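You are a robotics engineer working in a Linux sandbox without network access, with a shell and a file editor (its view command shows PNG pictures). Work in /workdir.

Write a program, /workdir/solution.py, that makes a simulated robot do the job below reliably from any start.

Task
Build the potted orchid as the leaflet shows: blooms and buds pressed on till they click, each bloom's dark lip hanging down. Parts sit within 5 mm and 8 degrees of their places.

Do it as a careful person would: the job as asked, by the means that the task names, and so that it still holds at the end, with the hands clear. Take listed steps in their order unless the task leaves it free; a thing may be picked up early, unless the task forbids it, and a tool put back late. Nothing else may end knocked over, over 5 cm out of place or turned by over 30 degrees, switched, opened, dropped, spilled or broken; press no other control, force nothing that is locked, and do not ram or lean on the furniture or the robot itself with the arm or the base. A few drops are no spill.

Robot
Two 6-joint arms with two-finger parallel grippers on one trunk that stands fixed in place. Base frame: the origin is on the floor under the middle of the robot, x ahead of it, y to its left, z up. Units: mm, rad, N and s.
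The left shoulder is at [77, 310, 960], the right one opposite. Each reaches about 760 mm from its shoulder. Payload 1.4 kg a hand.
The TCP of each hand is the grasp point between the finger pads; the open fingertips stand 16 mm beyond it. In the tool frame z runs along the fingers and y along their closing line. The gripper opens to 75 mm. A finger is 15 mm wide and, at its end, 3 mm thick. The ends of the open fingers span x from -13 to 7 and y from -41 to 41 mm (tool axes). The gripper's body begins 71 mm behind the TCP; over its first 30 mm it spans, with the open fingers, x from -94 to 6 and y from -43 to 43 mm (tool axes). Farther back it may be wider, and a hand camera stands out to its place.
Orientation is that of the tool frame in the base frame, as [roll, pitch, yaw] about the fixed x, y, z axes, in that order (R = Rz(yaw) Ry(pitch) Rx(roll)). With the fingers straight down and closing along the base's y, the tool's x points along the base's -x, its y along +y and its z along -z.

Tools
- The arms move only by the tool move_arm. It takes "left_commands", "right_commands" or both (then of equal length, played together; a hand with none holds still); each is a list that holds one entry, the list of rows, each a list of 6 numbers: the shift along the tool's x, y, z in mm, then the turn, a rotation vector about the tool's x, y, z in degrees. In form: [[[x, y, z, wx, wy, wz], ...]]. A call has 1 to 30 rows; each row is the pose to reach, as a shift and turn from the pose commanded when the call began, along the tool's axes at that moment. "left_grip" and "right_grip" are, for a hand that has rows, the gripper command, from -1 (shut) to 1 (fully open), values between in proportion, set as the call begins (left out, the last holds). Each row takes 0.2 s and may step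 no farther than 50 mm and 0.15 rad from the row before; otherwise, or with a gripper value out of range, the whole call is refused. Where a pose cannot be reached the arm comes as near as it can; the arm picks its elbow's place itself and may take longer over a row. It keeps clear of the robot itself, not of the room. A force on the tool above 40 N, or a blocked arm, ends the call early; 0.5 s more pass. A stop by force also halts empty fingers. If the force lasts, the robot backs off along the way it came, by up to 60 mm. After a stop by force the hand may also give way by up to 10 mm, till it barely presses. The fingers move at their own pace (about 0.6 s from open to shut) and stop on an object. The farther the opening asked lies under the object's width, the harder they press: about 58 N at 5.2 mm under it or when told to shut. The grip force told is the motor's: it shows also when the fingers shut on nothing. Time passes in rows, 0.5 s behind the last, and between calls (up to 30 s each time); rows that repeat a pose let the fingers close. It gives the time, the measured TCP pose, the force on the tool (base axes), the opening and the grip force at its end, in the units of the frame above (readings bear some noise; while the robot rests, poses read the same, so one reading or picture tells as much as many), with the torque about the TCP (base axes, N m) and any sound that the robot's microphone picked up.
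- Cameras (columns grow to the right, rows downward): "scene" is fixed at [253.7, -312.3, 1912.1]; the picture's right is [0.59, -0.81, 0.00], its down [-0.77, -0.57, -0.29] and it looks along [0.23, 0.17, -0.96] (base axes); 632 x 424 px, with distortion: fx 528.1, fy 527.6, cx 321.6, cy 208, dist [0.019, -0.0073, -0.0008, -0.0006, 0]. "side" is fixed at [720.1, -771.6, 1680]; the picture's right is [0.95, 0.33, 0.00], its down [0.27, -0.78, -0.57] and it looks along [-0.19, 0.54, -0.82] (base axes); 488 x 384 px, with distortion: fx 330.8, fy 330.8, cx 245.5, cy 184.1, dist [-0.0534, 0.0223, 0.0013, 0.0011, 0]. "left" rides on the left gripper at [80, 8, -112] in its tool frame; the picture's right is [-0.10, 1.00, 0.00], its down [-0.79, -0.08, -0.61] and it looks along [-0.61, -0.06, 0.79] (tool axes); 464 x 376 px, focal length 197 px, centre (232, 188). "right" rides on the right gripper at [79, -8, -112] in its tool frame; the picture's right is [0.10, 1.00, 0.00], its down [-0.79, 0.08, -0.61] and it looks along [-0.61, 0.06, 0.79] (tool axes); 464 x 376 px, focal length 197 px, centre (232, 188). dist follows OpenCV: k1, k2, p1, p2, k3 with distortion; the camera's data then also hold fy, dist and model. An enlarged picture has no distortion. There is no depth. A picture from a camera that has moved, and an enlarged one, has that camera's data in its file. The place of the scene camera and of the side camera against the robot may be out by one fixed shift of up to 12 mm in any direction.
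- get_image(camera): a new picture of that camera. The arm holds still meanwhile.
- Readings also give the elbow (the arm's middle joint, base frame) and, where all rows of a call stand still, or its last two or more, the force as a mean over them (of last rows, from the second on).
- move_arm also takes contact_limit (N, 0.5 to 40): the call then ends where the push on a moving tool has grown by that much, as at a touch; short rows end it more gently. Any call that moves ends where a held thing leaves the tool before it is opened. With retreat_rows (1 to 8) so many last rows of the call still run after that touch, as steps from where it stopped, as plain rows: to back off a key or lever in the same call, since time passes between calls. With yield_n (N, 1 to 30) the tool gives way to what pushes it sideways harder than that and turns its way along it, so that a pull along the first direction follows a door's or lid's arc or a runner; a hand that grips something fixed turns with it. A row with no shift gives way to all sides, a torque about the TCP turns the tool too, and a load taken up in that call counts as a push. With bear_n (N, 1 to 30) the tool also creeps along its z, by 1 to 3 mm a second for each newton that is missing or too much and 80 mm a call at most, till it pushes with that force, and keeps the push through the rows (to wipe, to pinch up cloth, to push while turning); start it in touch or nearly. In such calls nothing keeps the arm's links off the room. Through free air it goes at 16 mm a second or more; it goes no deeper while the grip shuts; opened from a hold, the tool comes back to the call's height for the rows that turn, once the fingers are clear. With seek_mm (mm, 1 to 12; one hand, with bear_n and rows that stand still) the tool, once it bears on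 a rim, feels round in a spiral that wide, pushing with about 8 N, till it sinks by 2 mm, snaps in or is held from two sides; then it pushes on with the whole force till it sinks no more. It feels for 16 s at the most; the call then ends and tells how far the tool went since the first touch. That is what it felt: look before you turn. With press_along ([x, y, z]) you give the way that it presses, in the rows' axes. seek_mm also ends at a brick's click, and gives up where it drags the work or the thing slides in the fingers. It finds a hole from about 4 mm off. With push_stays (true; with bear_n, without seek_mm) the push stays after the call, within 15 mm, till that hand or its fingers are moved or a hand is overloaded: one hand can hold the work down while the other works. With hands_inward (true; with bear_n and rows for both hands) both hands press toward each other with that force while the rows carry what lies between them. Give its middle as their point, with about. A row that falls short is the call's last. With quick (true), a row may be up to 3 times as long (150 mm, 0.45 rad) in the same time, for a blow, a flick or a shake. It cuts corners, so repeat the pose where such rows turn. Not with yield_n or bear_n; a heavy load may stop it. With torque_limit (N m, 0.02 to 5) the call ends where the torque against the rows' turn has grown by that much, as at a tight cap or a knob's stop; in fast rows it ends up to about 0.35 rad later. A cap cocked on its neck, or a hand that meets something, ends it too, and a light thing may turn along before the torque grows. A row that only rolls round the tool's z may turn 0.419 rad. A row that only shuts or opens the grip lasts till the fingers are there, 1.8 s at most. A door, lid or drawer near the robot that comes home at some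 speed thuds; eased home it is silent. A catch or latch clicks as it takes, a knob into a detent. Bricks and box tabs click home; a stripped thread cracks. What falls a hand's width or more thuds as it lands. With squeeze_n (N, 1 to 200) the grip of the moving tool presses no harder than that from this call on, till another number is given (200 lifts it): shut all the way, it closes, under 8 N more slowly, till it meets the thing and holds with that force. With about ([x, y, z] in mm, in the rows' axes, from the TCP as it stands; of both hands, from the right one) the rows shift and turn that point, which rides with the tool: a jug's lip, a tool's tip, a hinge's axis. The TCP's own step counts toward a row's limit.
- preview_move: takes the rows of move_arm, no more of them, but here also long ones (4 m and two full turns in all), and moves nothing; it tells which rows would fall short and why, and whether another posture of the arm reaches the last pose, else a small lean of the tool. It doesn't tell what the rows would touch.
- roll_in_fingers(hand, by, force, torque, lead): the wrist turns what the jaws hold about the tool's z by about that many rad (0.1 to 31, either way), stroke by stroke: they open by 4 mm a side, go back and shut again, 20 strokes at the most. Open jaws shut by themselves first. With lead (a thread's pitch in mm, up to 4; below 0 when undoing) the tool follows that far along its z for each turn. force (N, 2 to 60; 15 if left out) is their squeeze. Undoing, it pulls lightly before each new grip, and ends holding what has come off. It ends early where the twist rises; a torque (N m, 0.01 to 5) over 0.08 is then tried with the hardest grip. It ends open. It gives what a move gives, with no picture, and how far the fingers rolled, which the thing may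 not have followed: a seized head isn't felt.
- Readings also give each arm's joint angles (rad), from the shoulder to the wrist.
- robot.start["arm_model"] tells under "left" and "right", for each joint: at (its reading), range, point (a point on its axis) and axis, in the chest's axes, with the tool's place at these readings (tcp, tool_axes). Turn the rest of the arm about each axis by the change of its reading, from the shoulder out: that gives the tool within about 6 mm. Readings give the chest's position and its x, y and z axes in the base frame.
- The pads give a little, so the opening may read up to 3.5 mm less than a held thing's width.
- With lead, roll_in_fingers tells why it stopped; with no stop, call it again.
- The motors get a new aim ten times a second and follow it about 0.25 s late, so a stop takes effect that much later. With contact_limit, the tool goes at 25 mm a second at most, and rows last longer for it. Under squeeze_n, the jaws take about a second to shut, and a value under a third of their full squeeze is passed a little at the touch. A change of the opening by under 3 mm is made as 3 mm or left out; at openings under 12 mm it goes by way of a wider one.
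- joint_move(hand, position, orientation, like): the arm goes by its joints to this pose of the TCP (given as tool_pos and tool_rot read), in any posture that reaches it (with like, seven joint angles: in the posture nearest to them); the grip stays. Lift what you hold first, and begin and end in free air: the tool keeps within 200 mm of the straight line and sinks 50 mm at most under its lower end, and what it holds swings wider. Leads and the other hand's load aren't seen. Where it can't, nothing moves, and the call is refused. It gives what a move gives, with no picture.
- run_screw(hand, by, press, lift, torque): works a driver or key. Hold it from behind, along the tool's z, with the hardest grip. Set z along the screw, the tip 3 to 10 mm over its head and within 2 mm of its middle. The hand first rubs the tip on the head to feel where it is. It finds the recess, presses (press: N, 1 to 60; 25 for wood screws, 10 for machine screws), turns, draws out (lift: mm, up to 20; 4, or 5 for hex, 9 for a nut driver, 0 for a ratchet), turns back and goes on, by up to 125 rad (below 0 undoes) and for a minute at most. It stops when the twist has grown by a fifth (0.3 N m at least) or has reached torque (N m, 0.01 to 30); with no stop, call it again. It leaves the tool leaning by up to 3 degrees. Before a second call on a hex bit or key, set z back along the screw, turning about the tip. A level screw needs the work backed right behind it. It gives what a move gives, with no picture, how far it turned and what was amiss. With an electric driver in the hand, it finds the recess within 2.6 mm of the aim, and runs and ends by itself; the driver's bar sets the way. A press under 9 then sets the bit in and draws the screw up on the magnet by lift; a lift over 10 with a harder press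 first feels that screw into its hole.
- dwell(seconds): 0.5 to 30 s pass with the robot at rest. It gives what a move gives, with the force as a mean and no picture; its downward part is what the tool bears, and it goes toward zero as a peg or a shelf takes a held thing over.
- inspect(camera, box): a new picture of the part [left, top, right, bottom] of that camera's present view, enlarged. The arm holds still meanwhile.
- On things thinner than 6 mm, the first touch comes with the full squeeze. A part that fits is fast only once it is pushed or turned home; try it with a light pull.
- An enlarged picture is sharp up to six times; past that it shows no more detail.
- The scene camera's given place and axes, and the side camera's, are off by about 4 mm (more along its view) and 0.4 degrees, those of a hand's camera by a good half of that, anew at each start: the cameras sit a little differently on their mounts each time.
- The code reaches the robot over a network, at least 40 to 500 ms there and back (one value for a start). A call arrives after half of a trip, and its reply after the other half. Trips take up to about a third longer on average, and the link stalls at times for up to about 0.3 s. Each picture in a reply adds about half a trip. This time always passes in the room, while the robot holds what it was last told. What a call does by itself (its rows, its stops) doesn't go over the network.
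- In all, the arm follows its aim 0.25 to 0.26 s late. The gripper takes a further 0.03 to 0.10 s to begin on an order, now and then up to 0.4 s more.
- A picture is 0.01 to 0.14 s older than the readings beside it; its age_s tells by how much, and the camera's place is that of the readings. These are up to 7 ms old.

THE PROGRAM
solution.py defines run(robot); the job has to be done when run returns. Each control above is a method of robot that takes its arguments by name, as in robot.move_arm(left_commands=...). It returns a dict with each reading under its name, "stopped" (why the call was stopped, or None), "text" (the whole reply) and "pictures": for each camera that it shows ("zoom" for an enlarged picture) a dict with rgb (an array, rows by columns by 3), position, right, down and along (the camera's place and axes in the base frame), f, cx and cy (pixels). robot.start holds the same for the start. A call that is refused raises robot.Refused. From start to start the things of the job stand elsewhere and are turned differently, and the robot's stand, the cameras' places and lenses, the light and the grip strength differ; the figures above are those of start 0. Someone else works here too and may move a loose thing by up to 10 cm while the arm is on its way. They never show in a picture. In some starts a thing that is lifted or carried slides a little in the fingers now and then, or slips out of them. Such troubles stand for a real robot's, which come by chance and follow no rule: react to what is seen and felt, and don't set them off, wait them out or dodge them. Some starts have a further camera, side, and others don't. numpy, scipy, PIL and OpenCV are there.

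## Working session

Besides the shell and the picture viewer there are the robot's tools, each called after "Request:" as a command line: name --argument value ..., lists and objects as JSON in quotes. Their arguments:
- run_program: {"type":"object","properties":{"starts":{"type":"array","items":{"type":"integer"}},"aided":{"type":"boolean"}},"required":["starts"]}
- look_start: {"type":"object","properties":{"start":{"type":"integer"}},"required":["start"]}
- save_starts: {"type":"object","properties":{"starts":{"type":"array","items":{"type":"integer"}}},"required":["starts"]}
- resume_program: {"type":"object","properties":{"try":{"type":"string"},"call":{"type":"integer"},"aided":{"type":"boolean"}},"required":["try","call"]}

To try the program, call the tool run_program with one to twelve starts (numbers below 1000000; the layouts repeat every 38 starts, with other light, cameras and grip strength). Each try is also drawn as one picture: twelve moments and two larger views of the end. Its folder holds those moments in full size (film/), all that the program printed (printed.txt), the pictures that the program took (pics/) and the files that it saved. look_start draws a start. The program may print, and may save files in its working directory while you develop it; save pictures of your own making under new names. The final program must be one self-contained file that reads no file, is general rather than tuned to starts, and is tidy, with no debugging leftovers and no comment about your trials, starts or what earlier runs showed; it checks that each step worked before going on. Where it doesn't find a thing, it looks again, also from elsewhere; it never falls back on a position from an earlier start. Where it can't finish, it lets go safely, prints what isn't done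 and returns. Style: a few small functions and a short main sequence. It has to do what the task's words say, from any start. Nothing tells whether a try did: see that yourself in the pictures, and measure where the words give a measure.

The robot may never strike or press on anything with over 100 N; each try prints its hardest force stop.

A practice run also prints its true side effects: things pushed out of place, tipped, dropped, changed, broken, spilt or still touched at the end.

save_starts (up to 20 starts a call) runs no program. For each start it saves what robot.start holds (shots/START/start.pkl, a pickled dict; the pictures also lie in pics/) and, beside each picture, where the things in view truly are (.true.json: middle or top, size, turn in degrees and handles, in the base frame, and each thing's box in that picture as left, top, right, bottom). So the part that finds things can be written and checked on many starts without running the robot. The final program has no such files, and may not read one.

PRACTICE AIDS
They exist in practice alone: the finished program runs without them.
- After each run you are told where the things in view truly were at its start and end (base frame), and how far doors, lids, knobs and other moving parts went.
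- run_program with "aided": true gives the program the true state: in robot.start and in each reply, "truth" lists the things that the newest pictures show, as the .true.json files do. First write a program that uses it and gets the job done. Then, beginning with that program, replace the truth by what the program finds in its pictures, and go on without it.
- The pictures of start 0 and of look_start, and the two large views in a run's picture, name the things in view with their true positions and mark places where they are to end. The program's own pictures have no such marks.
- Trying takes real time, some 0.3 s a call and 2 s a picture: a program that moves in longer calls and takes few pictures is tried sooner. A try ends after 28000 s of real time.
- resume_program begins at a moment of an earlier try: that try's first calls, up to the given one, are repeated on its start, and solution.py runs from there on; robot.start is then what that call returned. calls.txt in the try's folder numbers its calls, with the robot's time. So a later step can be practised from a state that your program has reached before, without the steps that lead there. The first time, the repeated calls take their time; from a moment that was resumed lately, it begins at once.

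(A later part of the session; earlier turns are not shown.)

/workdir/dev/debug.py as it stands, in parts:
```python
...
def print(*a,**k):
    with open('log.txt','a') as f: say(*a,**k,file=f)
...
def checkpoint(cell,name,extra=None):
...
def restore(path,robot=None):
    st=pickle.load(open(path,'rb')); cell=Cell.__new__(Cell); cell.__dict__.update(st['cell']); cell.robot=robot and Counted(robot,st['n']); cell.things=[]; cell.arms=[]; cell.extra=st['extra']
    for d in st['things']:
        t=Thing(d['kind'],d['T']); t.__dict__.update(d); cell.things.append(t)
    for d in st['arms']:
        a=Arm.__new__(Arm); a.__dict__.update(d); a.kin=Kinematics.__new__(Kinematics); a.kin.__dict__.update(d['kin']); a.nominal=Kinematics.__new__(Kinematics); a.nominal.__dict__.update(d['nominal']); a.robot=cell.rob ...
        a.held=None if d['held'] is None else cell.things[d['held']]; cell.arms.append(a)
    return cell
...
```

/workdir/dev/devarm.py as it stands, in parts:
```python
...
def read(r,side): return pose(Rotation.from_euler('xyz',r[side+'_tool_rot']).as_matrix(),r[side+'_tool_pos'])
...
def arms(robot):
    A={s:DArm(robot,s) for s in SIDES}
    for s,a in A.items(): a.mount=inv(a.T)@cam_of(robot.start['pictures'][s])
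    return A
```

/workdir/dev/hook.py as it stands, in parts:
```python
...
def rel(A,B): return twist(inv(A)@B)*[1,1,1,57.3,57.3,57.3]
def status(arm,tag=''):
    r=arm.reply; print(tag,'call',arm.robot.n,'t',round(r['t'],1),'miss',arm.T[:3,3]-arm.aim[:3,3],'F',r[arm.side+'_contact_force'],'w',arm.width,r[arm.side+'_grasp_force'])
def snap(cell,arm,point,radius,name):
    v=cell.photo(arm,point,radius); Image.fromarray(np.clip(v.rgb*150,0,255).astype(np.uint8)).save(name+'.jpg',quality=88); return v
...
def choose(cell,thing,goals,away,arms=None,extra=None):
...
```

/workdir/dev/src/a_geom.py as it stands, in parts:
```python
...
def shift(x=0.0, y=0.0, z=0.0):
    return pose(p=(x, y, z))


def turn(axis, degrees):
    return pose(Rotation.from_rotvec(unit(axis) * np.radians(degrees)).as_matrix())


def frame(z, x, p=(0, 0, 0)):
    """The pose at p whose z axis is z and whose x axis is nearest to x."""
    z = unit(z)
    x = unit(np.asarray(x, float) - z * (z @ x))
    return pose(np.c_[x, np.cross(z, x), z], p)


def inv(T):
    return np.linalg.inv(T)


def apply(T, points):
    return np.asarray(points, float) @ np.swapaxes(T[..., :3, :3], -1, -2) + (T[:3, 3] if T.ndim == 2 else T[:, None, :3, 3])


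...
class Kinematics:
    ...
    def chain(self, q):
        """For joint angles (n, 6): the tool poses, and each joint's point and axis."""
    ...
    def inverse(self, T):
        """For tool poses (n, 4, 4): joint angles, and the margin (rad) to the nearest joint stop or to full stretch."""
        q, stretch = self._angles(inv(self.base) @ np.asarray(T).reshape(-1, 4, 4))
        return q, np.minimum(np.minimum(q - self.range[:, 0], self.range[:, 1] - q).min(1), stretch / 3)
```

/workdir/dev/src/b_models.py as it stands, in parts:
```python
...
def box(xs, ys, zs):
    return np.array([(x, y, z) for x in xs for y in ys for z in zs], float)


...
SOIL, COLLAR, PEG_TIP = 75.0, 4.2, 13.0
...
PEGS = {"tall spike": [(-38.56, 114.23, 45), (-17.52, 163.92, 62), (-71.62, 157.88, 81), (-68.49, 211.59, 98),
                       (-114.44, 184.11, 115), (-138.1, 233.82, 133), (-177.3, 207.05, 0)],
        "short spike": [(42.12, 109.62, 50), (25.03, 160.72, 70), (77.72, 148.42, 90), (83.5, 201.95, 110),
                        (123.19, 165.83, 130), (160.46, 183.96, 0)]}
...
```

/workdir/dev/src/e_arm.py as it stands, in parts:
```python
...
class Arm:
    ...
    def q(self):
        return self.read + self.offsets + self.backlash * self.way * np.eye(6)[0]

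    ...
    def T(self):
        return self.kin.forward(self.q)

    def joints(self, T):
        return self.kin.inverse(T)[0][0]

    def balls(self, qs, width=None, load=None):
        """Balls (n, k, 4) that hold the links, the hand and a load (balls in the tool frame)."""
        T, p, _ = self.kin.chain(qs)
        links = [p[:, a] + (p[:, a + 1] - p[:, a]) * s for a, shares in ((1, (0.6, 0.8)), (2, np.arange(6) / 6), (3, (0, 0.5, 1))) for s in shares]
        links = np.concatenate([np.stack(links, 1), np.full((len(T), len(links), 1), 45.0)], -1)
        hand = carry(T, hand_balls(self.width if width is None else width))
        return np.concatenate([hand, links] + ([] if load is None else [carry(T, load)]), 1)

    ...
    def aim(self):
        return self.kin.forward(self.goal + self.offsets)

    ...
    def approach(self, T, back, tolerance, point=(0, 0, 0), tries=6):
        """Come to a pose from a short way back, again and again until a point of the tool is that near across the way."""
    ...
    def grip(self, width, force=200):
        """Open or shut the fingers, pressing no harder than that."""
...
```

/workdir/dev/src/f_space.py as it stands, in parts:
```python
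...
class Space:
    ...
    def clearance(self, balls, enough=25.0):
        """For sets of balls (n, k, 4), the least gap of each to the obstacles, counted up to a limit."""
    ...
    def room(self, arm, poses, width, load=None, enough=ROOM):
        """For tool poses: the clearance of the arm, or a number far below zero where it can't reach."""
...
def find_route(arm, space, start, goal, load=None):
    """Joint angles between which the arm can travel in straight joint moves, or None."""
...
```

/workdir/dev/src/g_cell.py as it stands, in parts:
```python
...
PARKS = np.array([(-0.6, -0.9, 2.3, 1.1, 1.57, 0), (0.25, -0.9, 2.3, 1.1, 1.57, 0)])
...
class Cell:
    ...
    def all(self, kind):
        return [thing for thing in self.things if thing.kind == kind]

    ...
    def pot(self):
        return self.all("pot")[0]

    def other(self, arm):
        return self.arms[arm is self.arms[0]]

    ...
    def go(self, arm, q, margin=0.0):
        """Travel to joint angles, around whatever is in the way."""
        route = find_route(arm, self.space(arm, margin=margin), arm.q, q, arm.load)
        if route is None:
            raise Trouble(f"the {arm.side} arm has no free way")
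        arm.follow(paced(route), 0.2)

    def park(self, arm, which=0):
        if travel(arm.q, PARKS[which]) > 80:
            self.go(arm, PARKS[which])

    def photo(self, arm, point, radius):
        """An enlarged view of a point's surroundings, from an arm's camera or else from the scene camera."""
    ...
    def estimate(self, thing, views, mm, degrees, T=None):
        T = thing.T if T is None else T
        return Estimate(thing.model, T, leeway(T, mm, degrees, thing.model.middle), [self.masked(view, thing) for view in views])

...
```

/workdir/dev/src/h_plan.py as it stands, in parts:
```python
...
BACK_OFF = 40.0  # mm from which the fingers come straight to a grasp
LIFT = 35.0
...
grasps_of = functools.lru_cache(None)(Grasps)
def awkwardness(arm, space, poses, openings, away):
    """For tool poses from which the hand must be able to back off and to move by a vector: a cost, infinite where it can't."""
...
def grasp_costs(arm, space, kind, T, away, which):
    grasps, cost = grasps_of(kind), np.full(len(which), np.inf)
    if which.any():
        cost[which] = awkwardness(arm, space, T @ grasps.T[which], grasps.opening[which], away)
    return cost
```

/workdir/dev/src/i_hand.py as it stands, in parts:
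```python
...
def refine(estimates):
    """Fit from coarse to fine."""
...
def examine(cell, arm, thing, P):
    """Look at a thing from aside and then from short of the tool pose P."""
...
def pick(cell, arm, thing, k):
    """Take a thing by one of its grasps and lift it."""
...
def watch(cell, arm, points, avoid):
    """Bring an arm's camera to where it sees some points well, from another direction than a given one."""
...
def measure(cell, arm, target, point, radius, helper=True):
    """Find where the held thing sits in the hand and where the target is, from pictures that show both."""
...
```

```bash
cd /workdir; cat dev/debug.py dev/hook.py dev/x1.py dev/x2.py dev/build.sh dev/mock.py dev/common.py
```

```text
# ================= dev only
import pickle,time,json,os,traceback
from PIL import Image
np.set_printoptions(precision=2,suppress=True,linewidth=200)
say=print
def print(*a,**k):
    with open('log.txt','a') as f: say(*a,**k,file=f)
class Counted:
    def __init__(s,robot,n=0): s.r=robot; s.n=n; s.start=robot.start; s.Refused=robot.Refused; s.truth=robot.start.get('truth')
    def __getattr__(s,name):
        def f(**k):
            r=getattr(s.r,name)(**k); s.n+=1; s.last=r
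            if r.get('truth') and r['pictures']: s.truth=r['truth']
            for line in r['text'].split('\n'):
                if name!='inspect' and not line.startswith(('t:','left_','right_','chest')) and 'joints allow' not in line and line.strip(): print('  [%d] TXT'%s.n,line[:200])
            return r
        return f
def checkpoint(cell,name,extra=None):
    r=cell.robot; cell.robot=None
    for a in cell.arms: a.robot=None
    st=dict(cell={k:v for k,v in cell.__dict__.items() if k not in('arms','things')},n=r.n,extra=extra,
        things=[{k:v for k,v in t.__dict__.items() if k!='model'} for t in cell.things],
        arms=[{k:(v.__dict__ if k in('kin','nominal') else (cell.things.index(v) if v else None) if k=='held' else v) for k,v in a.__dict__.items()} for a in cell.arms])
    pickle.dump(st,open(name+'.pkl','wb')); cell.robot=r
    for a in cell.arms: a.robot=r
    print('CHECKPOINT',name,'call',r.n,'t',round(cell.arms[0].reply['t']),'cpu',round(time.process_time()))
def restore(path,robot=None):
    st=pickle.load(open(path,'rb')); cell=Cell.__new__(Cell); cell.__dict__.update(st['cell']); cell.robot=robot and Counted(robot,st['n']); cell.things=[]; cell.arms=[]; cell.extra=st['extra']
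    for d in st['things']:
        t=Thing(d['kind'],d['T']); t.__dict__.update(d); cell.things.append(t)
    for d in st['arms']:
        a=Arm.__new__(Arm); a.__dict__.update(d); a.kin=Kinematics.__new__(Kinematics); a.kin.__dict__.update(d['kin']); a.nominal=Kinematics.__new__(Kinematics); a.nominal.__dict__.update(d['nominal']); a.robot=cell.robot
        a.held=None if d['held'] is None else cell.things[d['held']]; cell.arms.append(a)
    return cell
def overlay(estimates,j):
    view=estimates[0].views[j]; img=np.clip(view.rgb*150,0,255).astype(np.uint8).copy()
    for e,col in zip(estimates,((255,255,0),(0,255,255),(255,0,0))):
        a,n,c=outline(e.views[j],e.model,e.T,4)
        for x,y in np.round(e.views[j].project(apply(e.T,a))).astype(int):
            if 0<=x<img.shape[1] and 0<=y<img.shape[0]: img[y,x]=col
    cv2.putText(img,' '.join('%.2f'%e.share for e in estimates),(3,14),0,0.5,(255,255,0),1)
    return img
def save_fit(estimates,name):
    ims=[overlay(estimates,j) for j in range(len(estimates[0].views))]; h=max(i.shape[0] for i in ims)
    Image.fromarray(np.concatenate([np.pad(i,((0,h-i.shape[0]),(0,0),(0,0))) for i in ims],1)).save(name+'.jpg',quality=88)
_refine=refine; NF=[0]; TAG=['fit']
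def refine(estimates):
    r=_refine(estimates); NF[0]+=1; name='%s%03d'%(TAG[0],NF[0]); save_fit(r,name)
    print('  fit',name,[round(float(e.share),2) for e in r],'moved',[twist(inv(e.guess)@e.T)*[1,1,1,57,57,57] for e in r]); return r
def rel(A,B): return twist(inv(A)@B)*[1,1,1,57.3,57.3,57.3]
def status(arm,tag=''):
    r=arm.reply; print(tag,'call',arm.robot.n,'t',round(r['t'],1),'miss',arm.T[:3,3]-arm.aim[:3,3],'F',r[arm.side+'_contact_force'],'w',arm.width,r[arm.side+'_grasp_force'])
def snap(cell,arm,point,radius,name):
    v=cell.photo(arm,point,radius); Image.fromarray(np.clip(v.rgb*150,0,255).astype(np.uint8)).save(name+'.jpg',quality=88); return v
def seat(kind,side,depth):
    if kind=='long leaf': return shift(0,34*side,SOIL-depth)@turn(Z,90*side)
    if kind=='short leaf': return shift(28*side,0,SOIL-depth)@turn(Z,90-90*side)
    return frame(-X,-Y,(0,14 if 'tall' in kind else -14,SOIL-depth))
def choose(cell,thing,goals,away,arms=None,extra=None):
    g=grasps_of(thing.kind); best=(np.inf,)
    for arm in arms or cell.arms:
        sp=cell.space(None,[thing]); c0=grasp_costs(arm,sp,thing.kind,thing.T,LIFT*Z,np.ones(len(g.T),bool))+g.cost
        if extra is not None: c0=c0+extra
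        for goal in goals:
            c=c0+grasp_costs(arm,sp,thing.kind,goal,away,np.isfinite(c0)); k=c.argmin()
            print('   choose',arm.side,np.isfinite(c0).sum(),np.isfinite(c).sum(),round(c[k],2),g.width[k],g.T[k][:3,3],g.T[k][:3,2])
            if c[k]<best[0]: best=(c[k],arm,k,goal)
    return best
_fit=fit; FITS=[]
def fit(estimates,*a):
    r=_fit(estimates,*a)
    if ON[0]: save_fit(r,'fit%03d'%len(FITS)); FITS.append(round(r[0].share,2))
    return r
ON=[0]
def run(robot):
    robot=Counted(robot); cell=Cell(robot)
    take_stock(cell); print({k:n-len(cell.all(k)) for k,n in COUNTS.items() if len(cell.all(k))<n}); checkpoint(cell,'stock')
    seen=cell.pot.T; ON[0]=1
    S,F,res=calibrate(cell); print(np.array(FITS))
    print('pot',seen[:3,3],cell.pot.T[:3,3],np.degrees(np.arctan2(cell.pot.T[1,0],cell.pot.T[0,0])),'rms',res.fun[45:].std(),'trunk',res.x[38]*1.72,res.nfev)
    for a in cell.arms: print(np.degrees(a.offsets),np.degrees(a.backlash),twist(inv(a.given_mount)@a.mount)*[1,1,1,57,57,57],a.play*1e3,a.sag*1e3)
    checkpoint(cell,'calibrated',(S,F,seen))
def plant(cell,thing,sides,depth):
    pot=cell.pot; goals=lambda:[pot.T@seat(thing.kind,s,depth) for s in sides]; g=grasps_of(thing.kind)
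    c,arm,k,goal=choose(cell,thing,goals(),(depth+15)*Z); cell.park(cell.other(arm))
    print('found',examine(cell,arm,thing,thing.T@g.T[k]))
    c,arm,k,goal=choose(cell,thing,goals(),(depth+15)*Z,[arm]); S=inv(pot.T)@goal
    pick(cell,arm,thing,k); status(arm,'picked')
    hover=lambda h:shift(z=depth+h)@pot.T@S@inv(arm.in_hand)
    cell.go(arm,arm.joints(hover(22))); mouth=apply(pot.T@S,[0,0,0])+depth*Z
    pts=mouth+box([-5,5],[-5,5],[3,15]); print('watch',watch(cell,cell.other(arm),pts,unit(mouth-(arm.T@arm.mount)[:3,3])))
    measure(cell,arm,pot,mouth+20*Z,50); foot=lambda:arm.in_hand[:3,3]
    print('miss',arm.approach(hover(6),12*Z,0.8,foot())); measure(cell,arm,pot,mouth+15*Z,45); print('rel',rel(pot.T@S,thing.T))
    print('miss',arm.approach(hover(3),12*Z,0.8,foot())); checkpoint(cell,'hover_'+thing.kind.split()[1])
    for h in (-5,-12,-20,-depth-3):
        arm.straight(hover(h),3); status(arm,h); print('rel',rel(pot.T@S,arm.T@arm.in_hand))
    snap(cell,cell.other(arm),mouth+15*Z,50,'in_'+thing.kind.split()[1])
    arm.grip(g.opening[k]); thing.T=arm.T@arm.in_hand; arm.held=None; status(arm,'open')
    arm.straight(arm.aim@shift(z=-BACK_OFF),6)
    v=[cell.photo(a,mouth+20*Z,70) for a in cell.arms]; pair=refine([cell.estimate(thing,v,4,3),cell.estimate(pot,v,3,1)])
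    thing.T,pot.T=pair[0].T,pair[1].T; print('after',rel(pot.T@S,thing.T)); checkpoint(cell,'done_'+thing.kind.split()[1])
def run(robot):
    cell=restore('/workdir/runs/016_start5/calibrated.pkl',robot)
    plant(cell,max(cell.all('long leaf'),key=lambda t:t.middle[1]),(-1,1),25)
    plant(cell,cell.all('tall spike')[0],(1,),32)
#!/bin/bash
cd /workdir; cat dev/src/*.py > solution.py
if [ -n "$1" ]; then cat dev/debug.py >> solution.py; for f in "$@"; do cat dev/$f.py >> solution.py; done; fi
python -m py_compile solution.py
"""Kinematic dry run with blank hand pictures: python dev/mock.py START (scene tiles from runs/013)"""
import sys,pickle,runpy,os,copy,glob,numpy as np
from scipy.spatial.transform import Rotation
g=runpy.run_path('/workdir/solution.py'); globals().update({k:v for k,v in g.items() if not k.startswith('__') and k!='print'})
class Mock:
    class Refused(Exception): pass
    def __init__(s,n):
        s.start=pickle.load(open(f'/workdir/shots/{n}/start.pkl','rb')); s.K={d:Kinematics(s.start,d) for d in SIDES}; s.n=0; s.w={d:75 for d in SIDES}
        s.T={d:s.K[d].forward(np.array(s.start[d+'_joint angles'])[Kinematics.JOINTS]) for d in SIDES}; s.k=0
        s.tiles=pickle.load(open(glob.glob(f'/workdir/runs/013_start{n}/log.pkl')[0],'rb'))['tiles']
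    def r(s,pics={}):
        r={k:v for k,v in s.start.items()}; r['pictures']=pics; r['text']='chest'; s.n+=1
        for d in SIDES: r[d+'_joint angles']=np.insert(s.K[d].inverse(s.T[d])[0][0],2,0).tolist(); r[d+'_width']=s.w[d]
        return r
    def move_arm(s,**k):
        for d in SIDES:
            if d+'_commands' in k:
                rows=np.array(k[d+'_commands'][0]); assert len(rows)<=30; T0=P=s.T[d]
                if d+'_grip' in k: s.w[d]=37.5*(1+k[d+'_grip'])
                for row in rows:
                    T=T0@untwist(row*[1,1,1,*[np.pi/180]*3]); a,b=gap(P,T)
                    if a>50 or b>8.59: raise s.Refused(f'step {a} {b}')
                    if s.K[d].inverse(T)[1][0]<0: print('unreachable',d,T[:3,3])
                    P=T
                s.T[d]=P
        return s.r()
    def inspect(s,camera,box):
        h,w=s.start['pictures'][camera]['rgb'].shape[:2]; assert 0<=box[0]<box[2]<=w and 0<=box[1]<box[3]<=h,box
        if camera=='scene' and box[2]-box[0] in (w//3,w//3+1): s.k+=1; return s.r({'zoom':s.tiles[(s.k-1)%9]})
        return s.r({'zoom':s.start['pictures'][camera]})
os.chdir('/tmp'); m=Mock(sys.argv[1]); g['run'](m); print('ok',m.n,'calls')
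import glob,pickle,json,sys,time
for f in sorted(glob.glob('/workdir/dev/src/*.py')): exec(compile(open(f).read(),f,'exec'))
exec(open('/workdir/dev/debug.py').read()); print=say
from PIL import Image
np.set_printoptions(precision=2,suppress=True,linewidth=200)
def loadpic(path):
    p=json.load(open(path[:-4]+'.json')); p['rgb']=np.array(Image.open(path).convert('RGB')); return p
def draw(view,model,T,img=None,col=(255,255,0),up=1):
    if img is None: img=np.clip(view.rgb*170,0,255).astype(np.uint8).copy(); img=cv2.resize(img,None,fx=up,fy=up,interpolation=cv2.INTER_CUBIC)
    a,n,c=outline(view,model,T,3)
    if len(a):
      for p in view.project(apply(T,a)):
        x,y=np.round((p+.5)*up-.5).astype(int)
        if 0<=x<img.shape[1] and 0<=y<img.shape[0]: img[y,x]=col
    return img
def sheet(imgs,out,cols=4,scale=1):
    if scale!=1: imgs=[cv2.resize(i,None,fx=scale,fy=scale,interpolation=cv2.INTER_AREA) for i in imgs]
    h=max(i.shape[0] for i in imgs);w=max(i.shape[1] for i in imgs); rows=(len(imgs)+cols-1)//cols
    M=np.zeros((h*rows,w*cols,3),np.uint8)
    for k,i in enumerate(imgs): M[(k//cols)*h:(k//cols)*h+i.shape[0],(k%cols)*w:(k%cols)*w+i.shape[1]]=i
    Image.fromarray(M).save(out)
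def label(img,t):
    cv2.putText(img,str(t),(3,14),cv2.FONT_HERSHEY_SIMPLEX,0.5,(255,255,0),1); return img
def greywhite(rgb):
    x=rgb.reshape(-1,3).astype(float); s=x.sum(1); k=(s>np.percentile(s,50))&((x.max(1)-x.min(1))<0.25*x.max(1))
    return np.median(x[k],0) if k.sum()>50 else np.full(3,130.)
def bundle(make,params,obs,sig,rounds=(6,4,3,3),spreads=None,verbose=True):
    """obs: list of dict(views=[...],T=pose,spread=info,prior=pose). Refines shape params and the poses."""
    params=np.array(params,float); p0=params.copy(); n=len(params)
    for reach in rounds:
        cache={}
        def shape(arg):
            if arg not in cache:
                mk=make if arg is None else lambda p:make(p,arg)
                m=mk(params); cache[arg]=m,np.stack([(mk(params+np.eye(n)[k]*1e-3).vertices-m.vertices)/1e-3 for k in range(n)],-1)
            return cache[arg]
        H=np.diag(np.asarray(sig,float)**-2.0*np.ones(n)); g=H@(p0-params); R=[]
        for o in obs:
            m,dV=shape(o.get('arg'))
            o['T'],o['share'],_=fit(m,o['T'],o['views'],o['spread'],(reach,reach),o.get('prior'))
            T=o['T']; A=np.zeros((6+n,6+n)); A[:6,:6]=o['spread']; bb=np.zeros(6+n)
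            if o.get('prior') is not None: bb[:6]=o['spread']@twist(inv(T)@o['prior'])
            for view in o['views']:
                a,b,t,normal,colour=outline(view,m,T,3.0)
                if len(a)<8: continue
                local=m.vertices[a]+(m.vertices[b]-m.vertices[a])*t[:,None]
                miss,clear=find_edges(view,view.project(apply(T,local)),normal,colour,reach)
                M=inv(view.camera)@T; c=apply(M,local)
                slope=(np.c_[normal,-np.sum(normal*c[:,:2],1)/c[:,2]]*(view.f/c[:,2:]))@M[:3,:3]
                d=dV[a]+(dV[b]-dV[a])*t[:,None,None]
                Jm=np.c_[slope,np.cross(local,slope),np.einsum('nc,nck->nk',slope,d)]
                w=(clear>0.3)/(1+(miss/max(reach/2.5,1))**2)**2*0.25
                A+=Jm.T@(Jm*w[:,None]); bb+=Jm.T@(miss*w); R.append(np.abs(miss[clear>0.3]))
            S=A[6:,:6]@np.linalg.inv(A[:6,:6]); H+=A[6:,6:]-S@A[:6,6:]; g+=bb[6:]-S@bb[:6]
        params+=np.linalg.solve(H,g)
        if verbose: print('reach',reach,'median miss px',np.median(np.concatenate(R)).round(3),'share',np.mean([o['share'] for o in obs]).round(3))
    return params,np.sqrt(np.diag(np.linalg.inv(H)))
```

```bash
cd /workdir; ls runs/017_start5 runs/017_start5/film | head -80; sed -n '148,153p' runs/017_start5/calls.txt | cut -c1-200; tail -30 runs/017_start5/log.txt | cut -c1-220; ls pics | head -50
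```

```text
runs/017_start5:
calls.txt
done_leaf.pkl
done_spike.pkl
film
film.png
fit001.jpg
fit002.jpg
fit003.jpg
fit004.jpg
fit005.jpg
fit006.jpg
fit007.jpg
fit008.jpg
hover_leaf.pkl
hover_spike.pkl
in_leaf.jpg
in_spike.jpg
log.txt
pics
printed.txt
solution.py

runs/017_start5/film:
00_0s.png
01_34s.png
02_58s.png
03_87s.png
04_108s.png
05_135s.png
06_152s.png
07_185s.png
08_219s.png
09_263s.png
10_314s.png
11_367s.png
148 364.3 s move_arm
149 366.7 s move_arm
150 366.8 s inspect
151 366.9 s inspect
rel [ 0.23  0.55 13.91 -0.27  0.35 -0.09]
open call 112 t 284.9 miss [ 2.51  2.97 17.18] F [2.3, 0.3, 2.4] w 56.2 0.0
  fit fit004 [0.5, 0.81] moved [array([-3.48,  2.1 , -9.28, -2.33,  2.08, -0.53]), array([-0.45, -1.21, -0.19, -0.11,  0.23, -0.27])]
after [-0.53 -3.16  5.2  -4.18  1.99 -0.4 ]
CHECKPOINT done_leaf call 115 t 264 cpu 3
   choose left 32 1 2.36 6 [-119.68  208.8    11.5 ] [ 0.  0. -1.]
   choose right 0 0 inf 10 [-0.  27.5 -1.5] [0. 1. 0.]
  fit fit005 [0.85] moved [array([ 0.13,  3.51, -1.03,  1.26,  0.13,  0.73])]
found True
   choose left 92 9 1.37 6 [-25.43 136.52  11.5 ] [ 0.  0. -1.]
picked call 130 t 332.3 miss [-3.53  0.52 -7.6 ] F [-2.6, -0.6, -3.9] w 4.8 21.4
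watch True
  fit fit006 [0.82, 0.83] moved [array([ 2.25,  0.02, -2.68,  0.54,  0.01,  0.32]), array([ 0.51,  0.57, -0.25,  0.39, -0.28, -0.25])]
miss [-0.5  -0.53 -0.85]
  fit fit007 [0.78, 0.8] moved [array([-0.07,  0.18, -0.62,  0.04,  0.25,  0.01]), array([ 0.36,  0.49, -0.58,  0.06, -0.15,  0.03])]
rel [ 0.01 37.83 -0.1  -0.21  0.26 -0.1 ]
miss [-0.65  0.24 -0.12]
CHECKPOINT hover_spike call 141 t 356 cpu 11
-5 call 142 t 357.8 miss [-0.81 -0.09  1.78] F [0.9, -0.6, 3.3] w 4.8 21.4
rel [ 0.42 28.82  0.91 -0.14  0.09  0.28]
-12 call 143 t 359.2 miss [-0.84 -0.62  0.67] F [1.3, 0.1, 3.3] w 4.8 21.4
rel [ 1.97 20.95  0.89 -0.02  0.1   0.72]
-20 call 144 t 360.6 miss [-0.53 -0.88  0.6 ] F [0.7, 0.6, 3.7] w 4.8 21.4
rel [ 2.34 12.89  0.73 -0.02  0.1   0.72]
-35 call 145 t 362.4 miss [-1.32 -0.83  0.53] F [1.2, -1.0, 4.2] w 4.8 22.0
rel [ 2.32 -2.13  1.5  -0.02  0.15  0.83]
open call 148 t 364.3 miss [-1.08 -1.04  0.27] F [-0.5, 0.3, 1.6] w 21.8 0.0
  fit fit008 [0.83, 0.77] moved [array([-1.52, -1.75, -0.05, -0.15, -0.31, -0.04]), array([-0.34, -0.79, -1.78, -0.43, -0.2 ,  0.14])]
after [ 1.6  -2.03  0.09 -0.08 -0.3   0.77]
CHECKPOINT done_spike call 151 t 367 cpu 11
a.png
b.png
c.png
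g.png
long.png
short.png
tall.png
```

View /workdir/start0/pics/000_scene.png

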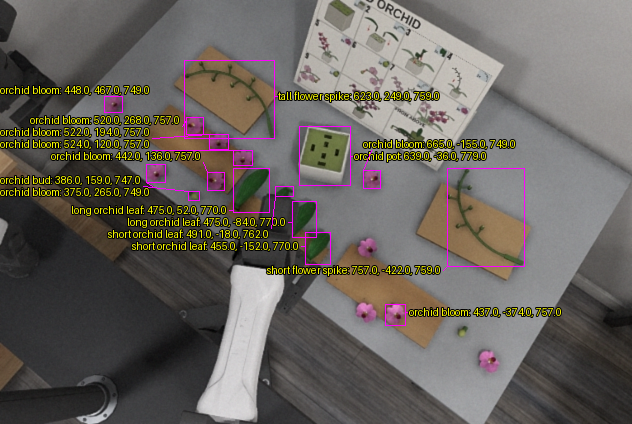

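View /workdir/runs/017_start5/film.png

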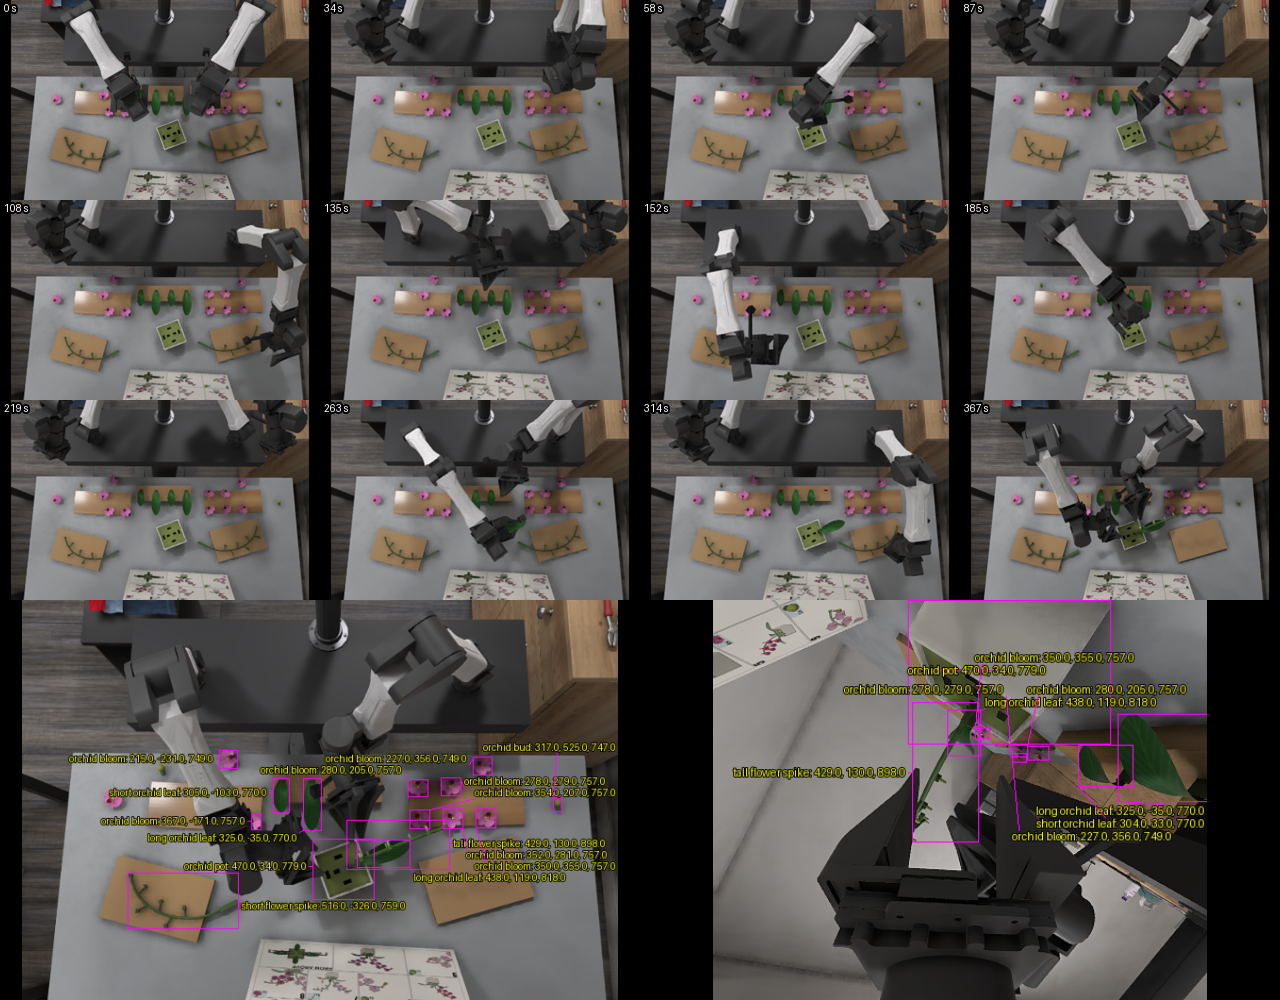

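```bash
cd /workdir; cat runs/017_start5/printed.txt | cut -c1-300 | head -40; ls runs; ls runs/*/ | head -0; cat shots/5/pics/*scene.true.json | head -c 1500
```

```text
002_start0
003_start0
004_start0
004_start5
005_start0
006_start5
007_start5
008_start1
008_start2
009_start2
010_start2
010_start5
011_start2
011_start5
012_start2
012_start5
013_start0
013_start1
013_start10
013_start2
013_start3
013_start4
013_start6
013_start7
013_start8
013_start9
014_start2
014_start5
015_start5
016_start0
016_start2
016_start5
016_start7
017_start5
{"time_s": 0.0, "things": [{"name": "orchid pot", "centre": [470.0, 34.0, 779.0], "size": [101.0, 101.0, 79.0], "yaw": -69.0, "tilt": 0, "foot_top_z": [740.0, 819.0], "box": [308, 253, 373, 317]}, {"name": "long orchid leaf", "centre": [325.0, -34.0, 770.0], "size": [118.0, 40.0, 57.0], "yaw": 0.0, "tilt": 3, "foot_top_z": [739.0, 801.0], "box": [298, 189, 317, 244]}, {"name": "long orchid leaf", "centre": [325.0, 102.0, 770.0], "size": [118.0, 40.0, 57.0], "yaw": 0.0, "tilt": 3, "foot_top_z": [739.0, 801.0], "box": [364, 202, 379, 245]}, {"name": "short orchid leaf", "centre": [305.0, 34.0, 770.0], "size": [78.0, 34.0, 56.0], "yaw": 0.0, "tilt": 3, "foot_top_z": [740.0, 800.0], "box": [332, 190, 348, 226]}, {"name": "short orchid leaf", "centre": [305.0, -102.0, 770.0], "size": [78.0, 34.0, 56.0], "yaw": 0.0, "tilt": 3, "foot_top_z": [740.0, 800.0], "box": [273, 189, 277, 209]}, {"name": "tall flower spike", "centre": [470.0, 299.0, 759.0], "size": [186.0, 241.0, 17.0], "yaw": -25.0, "tilt": 0, "foot_top_z": [751.0, 768.0], "box": [396, 266, 530, 331]}, {"name": "short flower spike", "centre": [516.0, -326.0, 759.0], "size": [168.0, 210.0, 17.0], "yaw": -153.0, "tilt": 0, "foot_top_z": [751.0, 768.0], "box": [112, 289, 229, 348]}, {"name":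 "orchid bloom", "centre": [280.0, 205.0, 757.0], "size": [44.0, 42.0, 19.0], "yaw": -88.0, "tilt": 0, "foot_top_z": [748.0, 767.0]}, {"name": "orchid bloom", "centre": [354.0, 207.0, 757.0], "size": [44.0, 42.0, 19.0], "yaw": -53.0, "tilt"
```

```bash
cd /workdir; cat > dev/f1.py <<'E'
exec(open('/workdir/dev/common.py').read()); exec(open('/workdir/dev/hook.py').read())
cell=restore('/workdir/runs/017_start5/done_spike.pkl')
sp=cell.all('tall spike')[0]; print(sp.T, cell.pot.T)
for a in cell.arms: a.read=PARKS[0]-a.offsets
a=cell.arms[0]; print(a.kin.range.T, np.abs(a.kin.links), a.kin.wrist_in_tool, a.kin.shoulder)
g=grasps_of('bloom'); print(len(g.T))
for i,(x,y,_) in enumerate(PEGS['tall spike']):
    G=sp.T@shift(x,y,COLLAR)
    for arm in cell.arms:
        space=cell.space(None)
        c=grasp_costs(arm,space,'bloom',G,20*G[:3,2],np.ones(len(g.T),bool))
        P=np.array([G@frame(Z,X,(0,0,9.5))@turn(Z,a)@turn(X,f)@shift(-1.5,0,-6) for a in range(0,360,10) for f in (90,-90)])
        r=space.room(arm,P,50)
        print(i,arm.side,G[:3,3],np.isfinite(c).sum(),c.min().round(2),'pinch',(r>3).sum())
for b in cell.all('bloom'):
    print(b.T[:3,3],b.T[2,2].round(2),[np.isfinite(grasp_costs(arm,cell.space(None,[b]),'bloom',b.T,LIFT*Z,np.ones(len(g.T),bool))).sum() for arm in cell.arms])
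E
time python dev/f1.py
```

```text
[[  0.35  -0.01  -0.94 470.05]
 [ -0.94   0.01  -0.35  45.23]
 [  0.02   1.    -0.01 779.07]
 [  0.     0.     0.     1.  ]] [[  0.94  -0.35  -0.01 474.89]
 [  0.35   0.94   0.    33.6 ]
 [  0.01  -0.     1.   738.16]
 [  0.     0.     0.     1.  ]]
[[-2.58 -1.54  0.03 -1.54  0.03 -2.06]
 [ 3.02  2.06  3.05  1.54  3.11  2.06]] [263.98 252.22  74.  ] [ -43.93   -0.04 -166.36] (19.969975716290016+960.1j)
2592
0 left [451.25  81.6  892.54] 146 0.0 pinch 0
0 right [451.25  81.6  892.54] 159 0.0 pinch 12
1 left [457.91  62.6  942.61] 218 0.0 pinch 1
1 right [457.91  62.6  942.61] 295 0.0 pinch 10
2 left [439.22 113.24 935.58] 176 0.0 pinch 3
2 right [439.22 113.24 935.58] 252 0.0 pinch 10
3 left [439.61 111.09 989.34] 246 0.0 pinch 6
3 right [439.61 111.09 989.34] 350 0.0 pinch 8
4 left [424.02 153.78 961.03] 180 0.0 pinch 8
4 right [424.02 153.78 961.03] 288 0.0 pinch 5
5 left [ 415.16  176.69 1010.3 ] 255 0.0 pinch 12
5 right [ 415.16  176.69 1010.3 ] 327 0.0 pinch 1
6 left [401.9  213.05 982.82] 214 0.0 pinch 17
6 right [401.9  213.05 982.82] 293 0.0 pinch 0
[ 370.1  -159.25  747.99] 1.0 [np.int64(54), np.int64(305)]
[358.13 217.56 748.02] 1.0 [np.int64(119), np.int64(13)]
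[ 366.68 -232.76  747.96] 1.0 [np.int64(9), np.int64(349)]
[356.08 291.61 748.01] 1.0 [np.int64(257), np.int64(6)]
[ 292.99 -260.9   747.96] 1.0 [np.int64(6), np.int64(268)]
[284.38 215.86 748.06] 1.0 [np.int64(181), np.int64(30)]
[231.65 366.87 740.02] 1.0 [np.int64(68), np.int64(0)]
[353.93 365.71 748.06] 1.0 [np.int64(333), np.int64(0)]
[282.2  289.64 748.07] 1.0 [np.int64(215), np.int64(11)]
[ 218.8  -218.31  739.97] 1.0 [np.int64(7), np.int64(51)]
[ 313.13 -475.24  739.95] 1.0 [np.int64(0), np.int64(367)]
real	0m11.351s
user	0m11.422s
sys	0m0.124s
```

```bash
cd /workdir; cat > dev/x3.py <<'E'
def peg_frame(spike,i): return spike.T@shift(*PEGS[spike.kind][i][:2],COLLAR)
def look(cell,arm,things,point,radius,arms=None):
    v=[cell.photo(a,point,radius) for a in arms or cell.arms]; es=refine([cell.estimate(t,v,3,d) for t,d in things])
    for (t,d),e in zip(things,es): t.T=e.T
def put_on(cell,thing,spike,i,arm):
    g=grasps_of(thing.kind); G=peg_frame(spike,i)
    straight=2*(1+g.T[:,2,2])
    c,arm,k,goal=choose(cell,thing,[G],20*G[:3,2],[arm],straight*10); cell.park(cell.other(arm))
    print('found',examine(cell,arm,thing,thing.T@g.T[k]))
    c,arm,k,goal=choose(cell,thing,[G],20*G[:3,2],[arm],straight*10); print('grasp',g.T[k])
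    pick(cell,arm,thing,k); status(arm,'picked'); checkpoint(cell,'picked_%d'%i)
    hover=lambda h:peg_frame(spike,i)@shift(z=h)@inv(arm.in_hand)
    cell.go(arm,arm.joints(hover(30))); G=peg_frame(spike,i)
    pts=apply(G,box([-4,4],[-4,4],[3,15])); print('watch',watch(cell,cell.other(arm),pts,G[:3,2]))
    measure(cell,arm,spike,apply(G,20*Z),55); foot=lambda:arm.in_hand[:3,3]; print('in hand',rel(arm.in_hand,inv(g.T[k])))
    print('miss',arm.approach(hover(15),12*G[:3,2],0.8,foot())); measure(cell,arm,spike,apply(G,12*Z),45); print('rel',rel(peg_frame(spike,i),thing.T))
    print('miss',arm.approach(hover(11),12*G[:3,2],0.8,foot())); checkpoint(cell,'hover_%d'%i)
    for h in (7,3,0,-3):
        arm.straight(hover(h),2); status(arm,h); print('rel',rel(peg_frame(spike,i),arm.T@arm.in_hand))
        snap(cell,cell.other(arm),apply(G,8*Z),35,'on_%d_%d'%(i,h))
    arm.grip(g.opening[k]-6); thing.T=arm.T@arm.in_hand; arm.held=None; status(arm,'open')
    arm.straight(arm.aim@shift(z=-BACK_OFF),6)
    look(cell,arm,[(thing,8),(spike,1)],apply(G,10*Z),50); print('after',rel(peg_frame(spike,i),thing.T)); checkpoint(cell,'placed_%d'%i)
def pinch(cell,thing,spike,i,forces):
    G=peg_frame(spike,i); best=(np.inf,)
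    P=np.array([G@frame(Z,X,(0,0,8))@turn(Z,a)@turn(X,f)@shift(-1.5,0,-8) for a in range(0,360,10) for f in (90,-90)])
    for arm in cell.arms:
        c=awkwardness(arm,cell.space(None),P,np.full(len(P),52),0*Z)
        if c.min()<best[0]: best=(c.min(),arm,P[c.argmin()])
    c,arm,P=best; print('pinch',c,arm.side,P); other=cell.other(arm); cell.park(other); arm.grip(52)
    cell.go(arm,arm.joints(P@shift(z=-BACK_OFF)))
    print('watch',watch(cell,other,apply(G,box([-4,4],[-4,4],[0,8])),G[:3,2]))
    local=inv(G)@P; look(cell,arm,[(thing,3),(spike,1)],apply(G,10*Z),50,[arm]); P=peg_frame(spike,i)@local
    arm.approach(P,-12*P[:3,2],1.0,8*Z,3); status(arm,'at'); checkpoint(cell,'pinch_%d'%i); snap(cell,other,apply(G,8*Z),40,'pinch_%d_0'%i)
    for f in forces:
        arm.grip(0,f); status(arm,'pinched %d'%f); snap(cell,other,apply(G,8*Z),40,'pinch_%d_%d'%(i,f))
    arm.grip(52); arm.straight(arm.aim@shift(z=-BACK_OFF),6)
    look(cell,arm,[(thing,8),(spike,1)],apply(G,10*Z),50); print('after',rel(peg_frame(spike,i),thing.T)); checkpoint(cell,'clicked_%d'%i)
def run(robot):
    cell=restore('/workdir/runs/017_start5/done_spike.pkl',robot); spike=cell.all('tall spike')[0]; L,R=cell.arms
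    for a in R,L: cell.park(a)
    bloom=cell.all('bloom')[3]
    put_on(cell,bloom,spike,4,L)
    pinch(cell,bloom,spike,4,(8,20,35))
E
sed -i 's/^def run(robot):/def run(robot):/' dev/x3.py; dev/build.sh hook x3
```

```text
(no output)
```

Request:
resume_program --try "017_start5" --call 151

```text
start 5: the program crashed; ended at 408 s after 16 calls; force stops 0; side effects: orchid tall bloom3 is still touched; picture: runs/018_start5/film.png
truly, at the start (base frame, mm): orchid pot middle [470.0, 34.0, 779.0], turned -69.0 degrees; long orchid leaf middle [325.0, -34.0, 770.0], turned 0.0 degrees; long orchid leaf middle [325.0, 102.0, 770.0], turned 0.0 degrees; short orchid leaf middle [305.0, 34.0, 770.0], turned 0.0 degrees; short orchid leaf middle [305.0, -102.0, 770.0], turned 0.0 degrees; tall flower spike middle [470.0, 299.0, 759.0], turned -25.0 degrees; short flower spike middle [516.0, -326.0, 759.0], turned -153.0 degrees; orchid bloom middle [280.0, 205.0, 757.0], turned -88.0 degrees; orchid bloom middle [354.0, 207.0, 757.0], turned -53.0 degrees; orchid bloom middle [278.0, 279.0, 757.0], turned -108.0 degrees; orchid bloom middle [352.0, 281.0, 757.0], turned -38.0 degrees; orchid bloom middle [227.0, 356.0, 749.0], turned -29.0 degrees; orchid bloom middle [350.0, 355.0, 757.0], turned -133.0 degrees; orchid bud middle [317.0, 525.0, 747.0], turned 53.0 degrees; orchid bloom middle [215.0, -231.0, 749.0], turned -155.0 degrees; orchid bloom middle [367.0, -171.0, 757.0], turned -57.0 degrees
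truly, at the end (base frame, mm): orchid pot middle [470.0, 34.0, 779.0], turned -69.0 degrees; long orchid leaf middle [325.0, -35.0, 770.0], turned 0.0 degrees; long orchid leaf middle [438.0, 119.0, 818.0], turned 111.0 degrees; short orchid leaf middle [304.0, 33.0, 770.0], turned 0.0 degrees; short orchid leaf middle [305.0, -103.0, 770.0], turned 0.0 degrees; tall flower spike middle [429.0, 130.0, 898.0], turned -69.0 degrees; short flower spike middle [516.0, -326.0, 759.0], turned -153.0 degrees; orchid bloom middle [280.0, 205.0, 757.0], turned -88.0 degrees; orchid bloom middle [354.0, 207.0, 757.0], turned -53.0 degrees; orchid bloom middle [278.0, 279.0, 757.0], turned -108.0 degrees; orchid bloom middle [350.0, 281.0, 792.0], turned -38.0 degrees; orchid bloom middle [227.0, 356.0, 749.0], turned -29.0 degrees; orchid bloom middle [350.0, 355.0, 757.0], turned -133.0 degrees; orchid bud middle [317.0, 525.0, 747.0], turned 53.0 degrees; orchid bloom middle [215.0, -231.0, 749.0], turned -155.0 degrees; orchid bloom middle [367.0, -171.0, 757.0], turned -57.0 degrees
Traceback (most recent call last):
  File "solution.py", line 1530, in run
    put_on(cell,bloom,spike,4,L)
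    ~~~~~~^^^^^^^^^^^^^^^^^^^^^^
  File "solution.py", line 1500, in put_on
    cell.go(arm,arm.joints(hover(30))); G=peg_frame(spike,i)
    ~~~~~~~^^^^^^^^^^^^^^^^^^^^^^^^^^^
  File "solution.py", line 1087, in go
    raise Trouble(f"the {arm.side} arm has no free way")
<run_path>.Trouble: the left arm has no free way
```

```bash
cd /workdir; cat runs/018_start5/log.txt | cut -c1-250; cat > dev/f2.py <<'E'
exec(open('/workdir/dev/common.py').read()); exec(open('/workdir/dev/hook.py').read()); exec(open('/workdir/dev/x3.py').read())
cell=restore('/workdir/runs/018_start5/picked_4.pkl'); arm=cell.arms[0]; sp=cell.all('tall spike')[0]
P=peg_frame(sp,4)@shift(z=30)@inv(arm.in_hand); q,m=arm.kin.inverse(P); print(q,m,arm.q)
S=cell.space(arm); print(S.clearance(arm.balls(np.array([arm.q,q[0]]),load=arm.load)))
B=arm.balls(q,load=arm.load)[0]; c=S.clearance(B[:,None]); print(np.argsort(c)[:5],np.sort(c)[:5],len(B),B[c.argmin()])
E
python dev/f2.py
```

```text
   choose left 257 127 0.12 45 [ 0.51  1.41 20.5 ] [ 0.  0. -1.]
  fit fit001 [0.97] moved [array([-0.63,  0.71,  0.95,  1.11,  1.23,  1.15])]
found True
   choose left 251 120 0.12 45 [ 0.51  1.41 20.5 ] [ 0.  0. -1.]
grasp [[-0.34 -0.94  0.    0.51]
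 [-0.94  0.34  0.    1.41]
 [-0.    0.   -1.   20.5 ]
 [ 0.    0.    0.    1.  ]]
picked call 167 t 408.1 miss [-1.41 -0.65 -0.8 ] F [-0.5, 0.7, -3.7] w 42.5 19.3
CHECKPOINT picked_4 call 167 t 408 cpu 4
[[ 0.96  0.25  2.57 -1.25  2.86 -0.32]] [0.24] [0.   0.49 1.97 0.71 1.55 0.53]
[25.   19.45]
[145 147 148 144 141] [19.45 19.49 19.51 19.59 19.72] 264 [395.32 144.96 958.55   2.  ]
```

```bash
cd /workdir; cat >> dev/f2.py <<'E'
qs=np.linspace(arm.q,q[0],30); B=arm.balls(qs,load=arm.load); c=S.clearance(B); print(c)
k=c.argmin(); cc=S.clearance(B[k][:,None]); print(cc.argmin(),B[k][cc.argmin()])
print(arm.kin.chain(q)[1])
t=time.time(); print(find_route(arm,S,arm.q,q[0],arm.load),time.time()-t)
E
python dev/f2.py
```

```text
[[ 0.96  0.25  2.57 -1.25  2.86 -0.32]] [0.24] [0.   0.49 1.97 0.71 1.55 0.53]
[25.   19.45]
[145 147 148 144 141] [19.45 19.49 19.51 19.59 19.72] 264 [395.32 144.96 958.55   2.  ]
[ 25.    25.    23.33  12.     1.23  -8.48 -18.68 -27.66 -34.45 -41.17 -41.   -33.7  -23.62 -14.08  -4.99  -8.59 -18.84 -18.33 -15.28 -15.07 -13.49  -9.    -4.02  -0.9    3.03   3.52   2.98   5.42
   9.48  19.45]
140 [416.01 198.11 980.98  45.  ]
[[[  53.06  301.66  921.71]
  [  64.8   285.47  962.59]
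  [ 103.49  231.5  1218.08]
  [ 182.63  124.49 1003.83]
  [ 226.53   64.53 1042.67]
  [ 259.5    77.2  1003.21]]]
None 9.504619121551514
```

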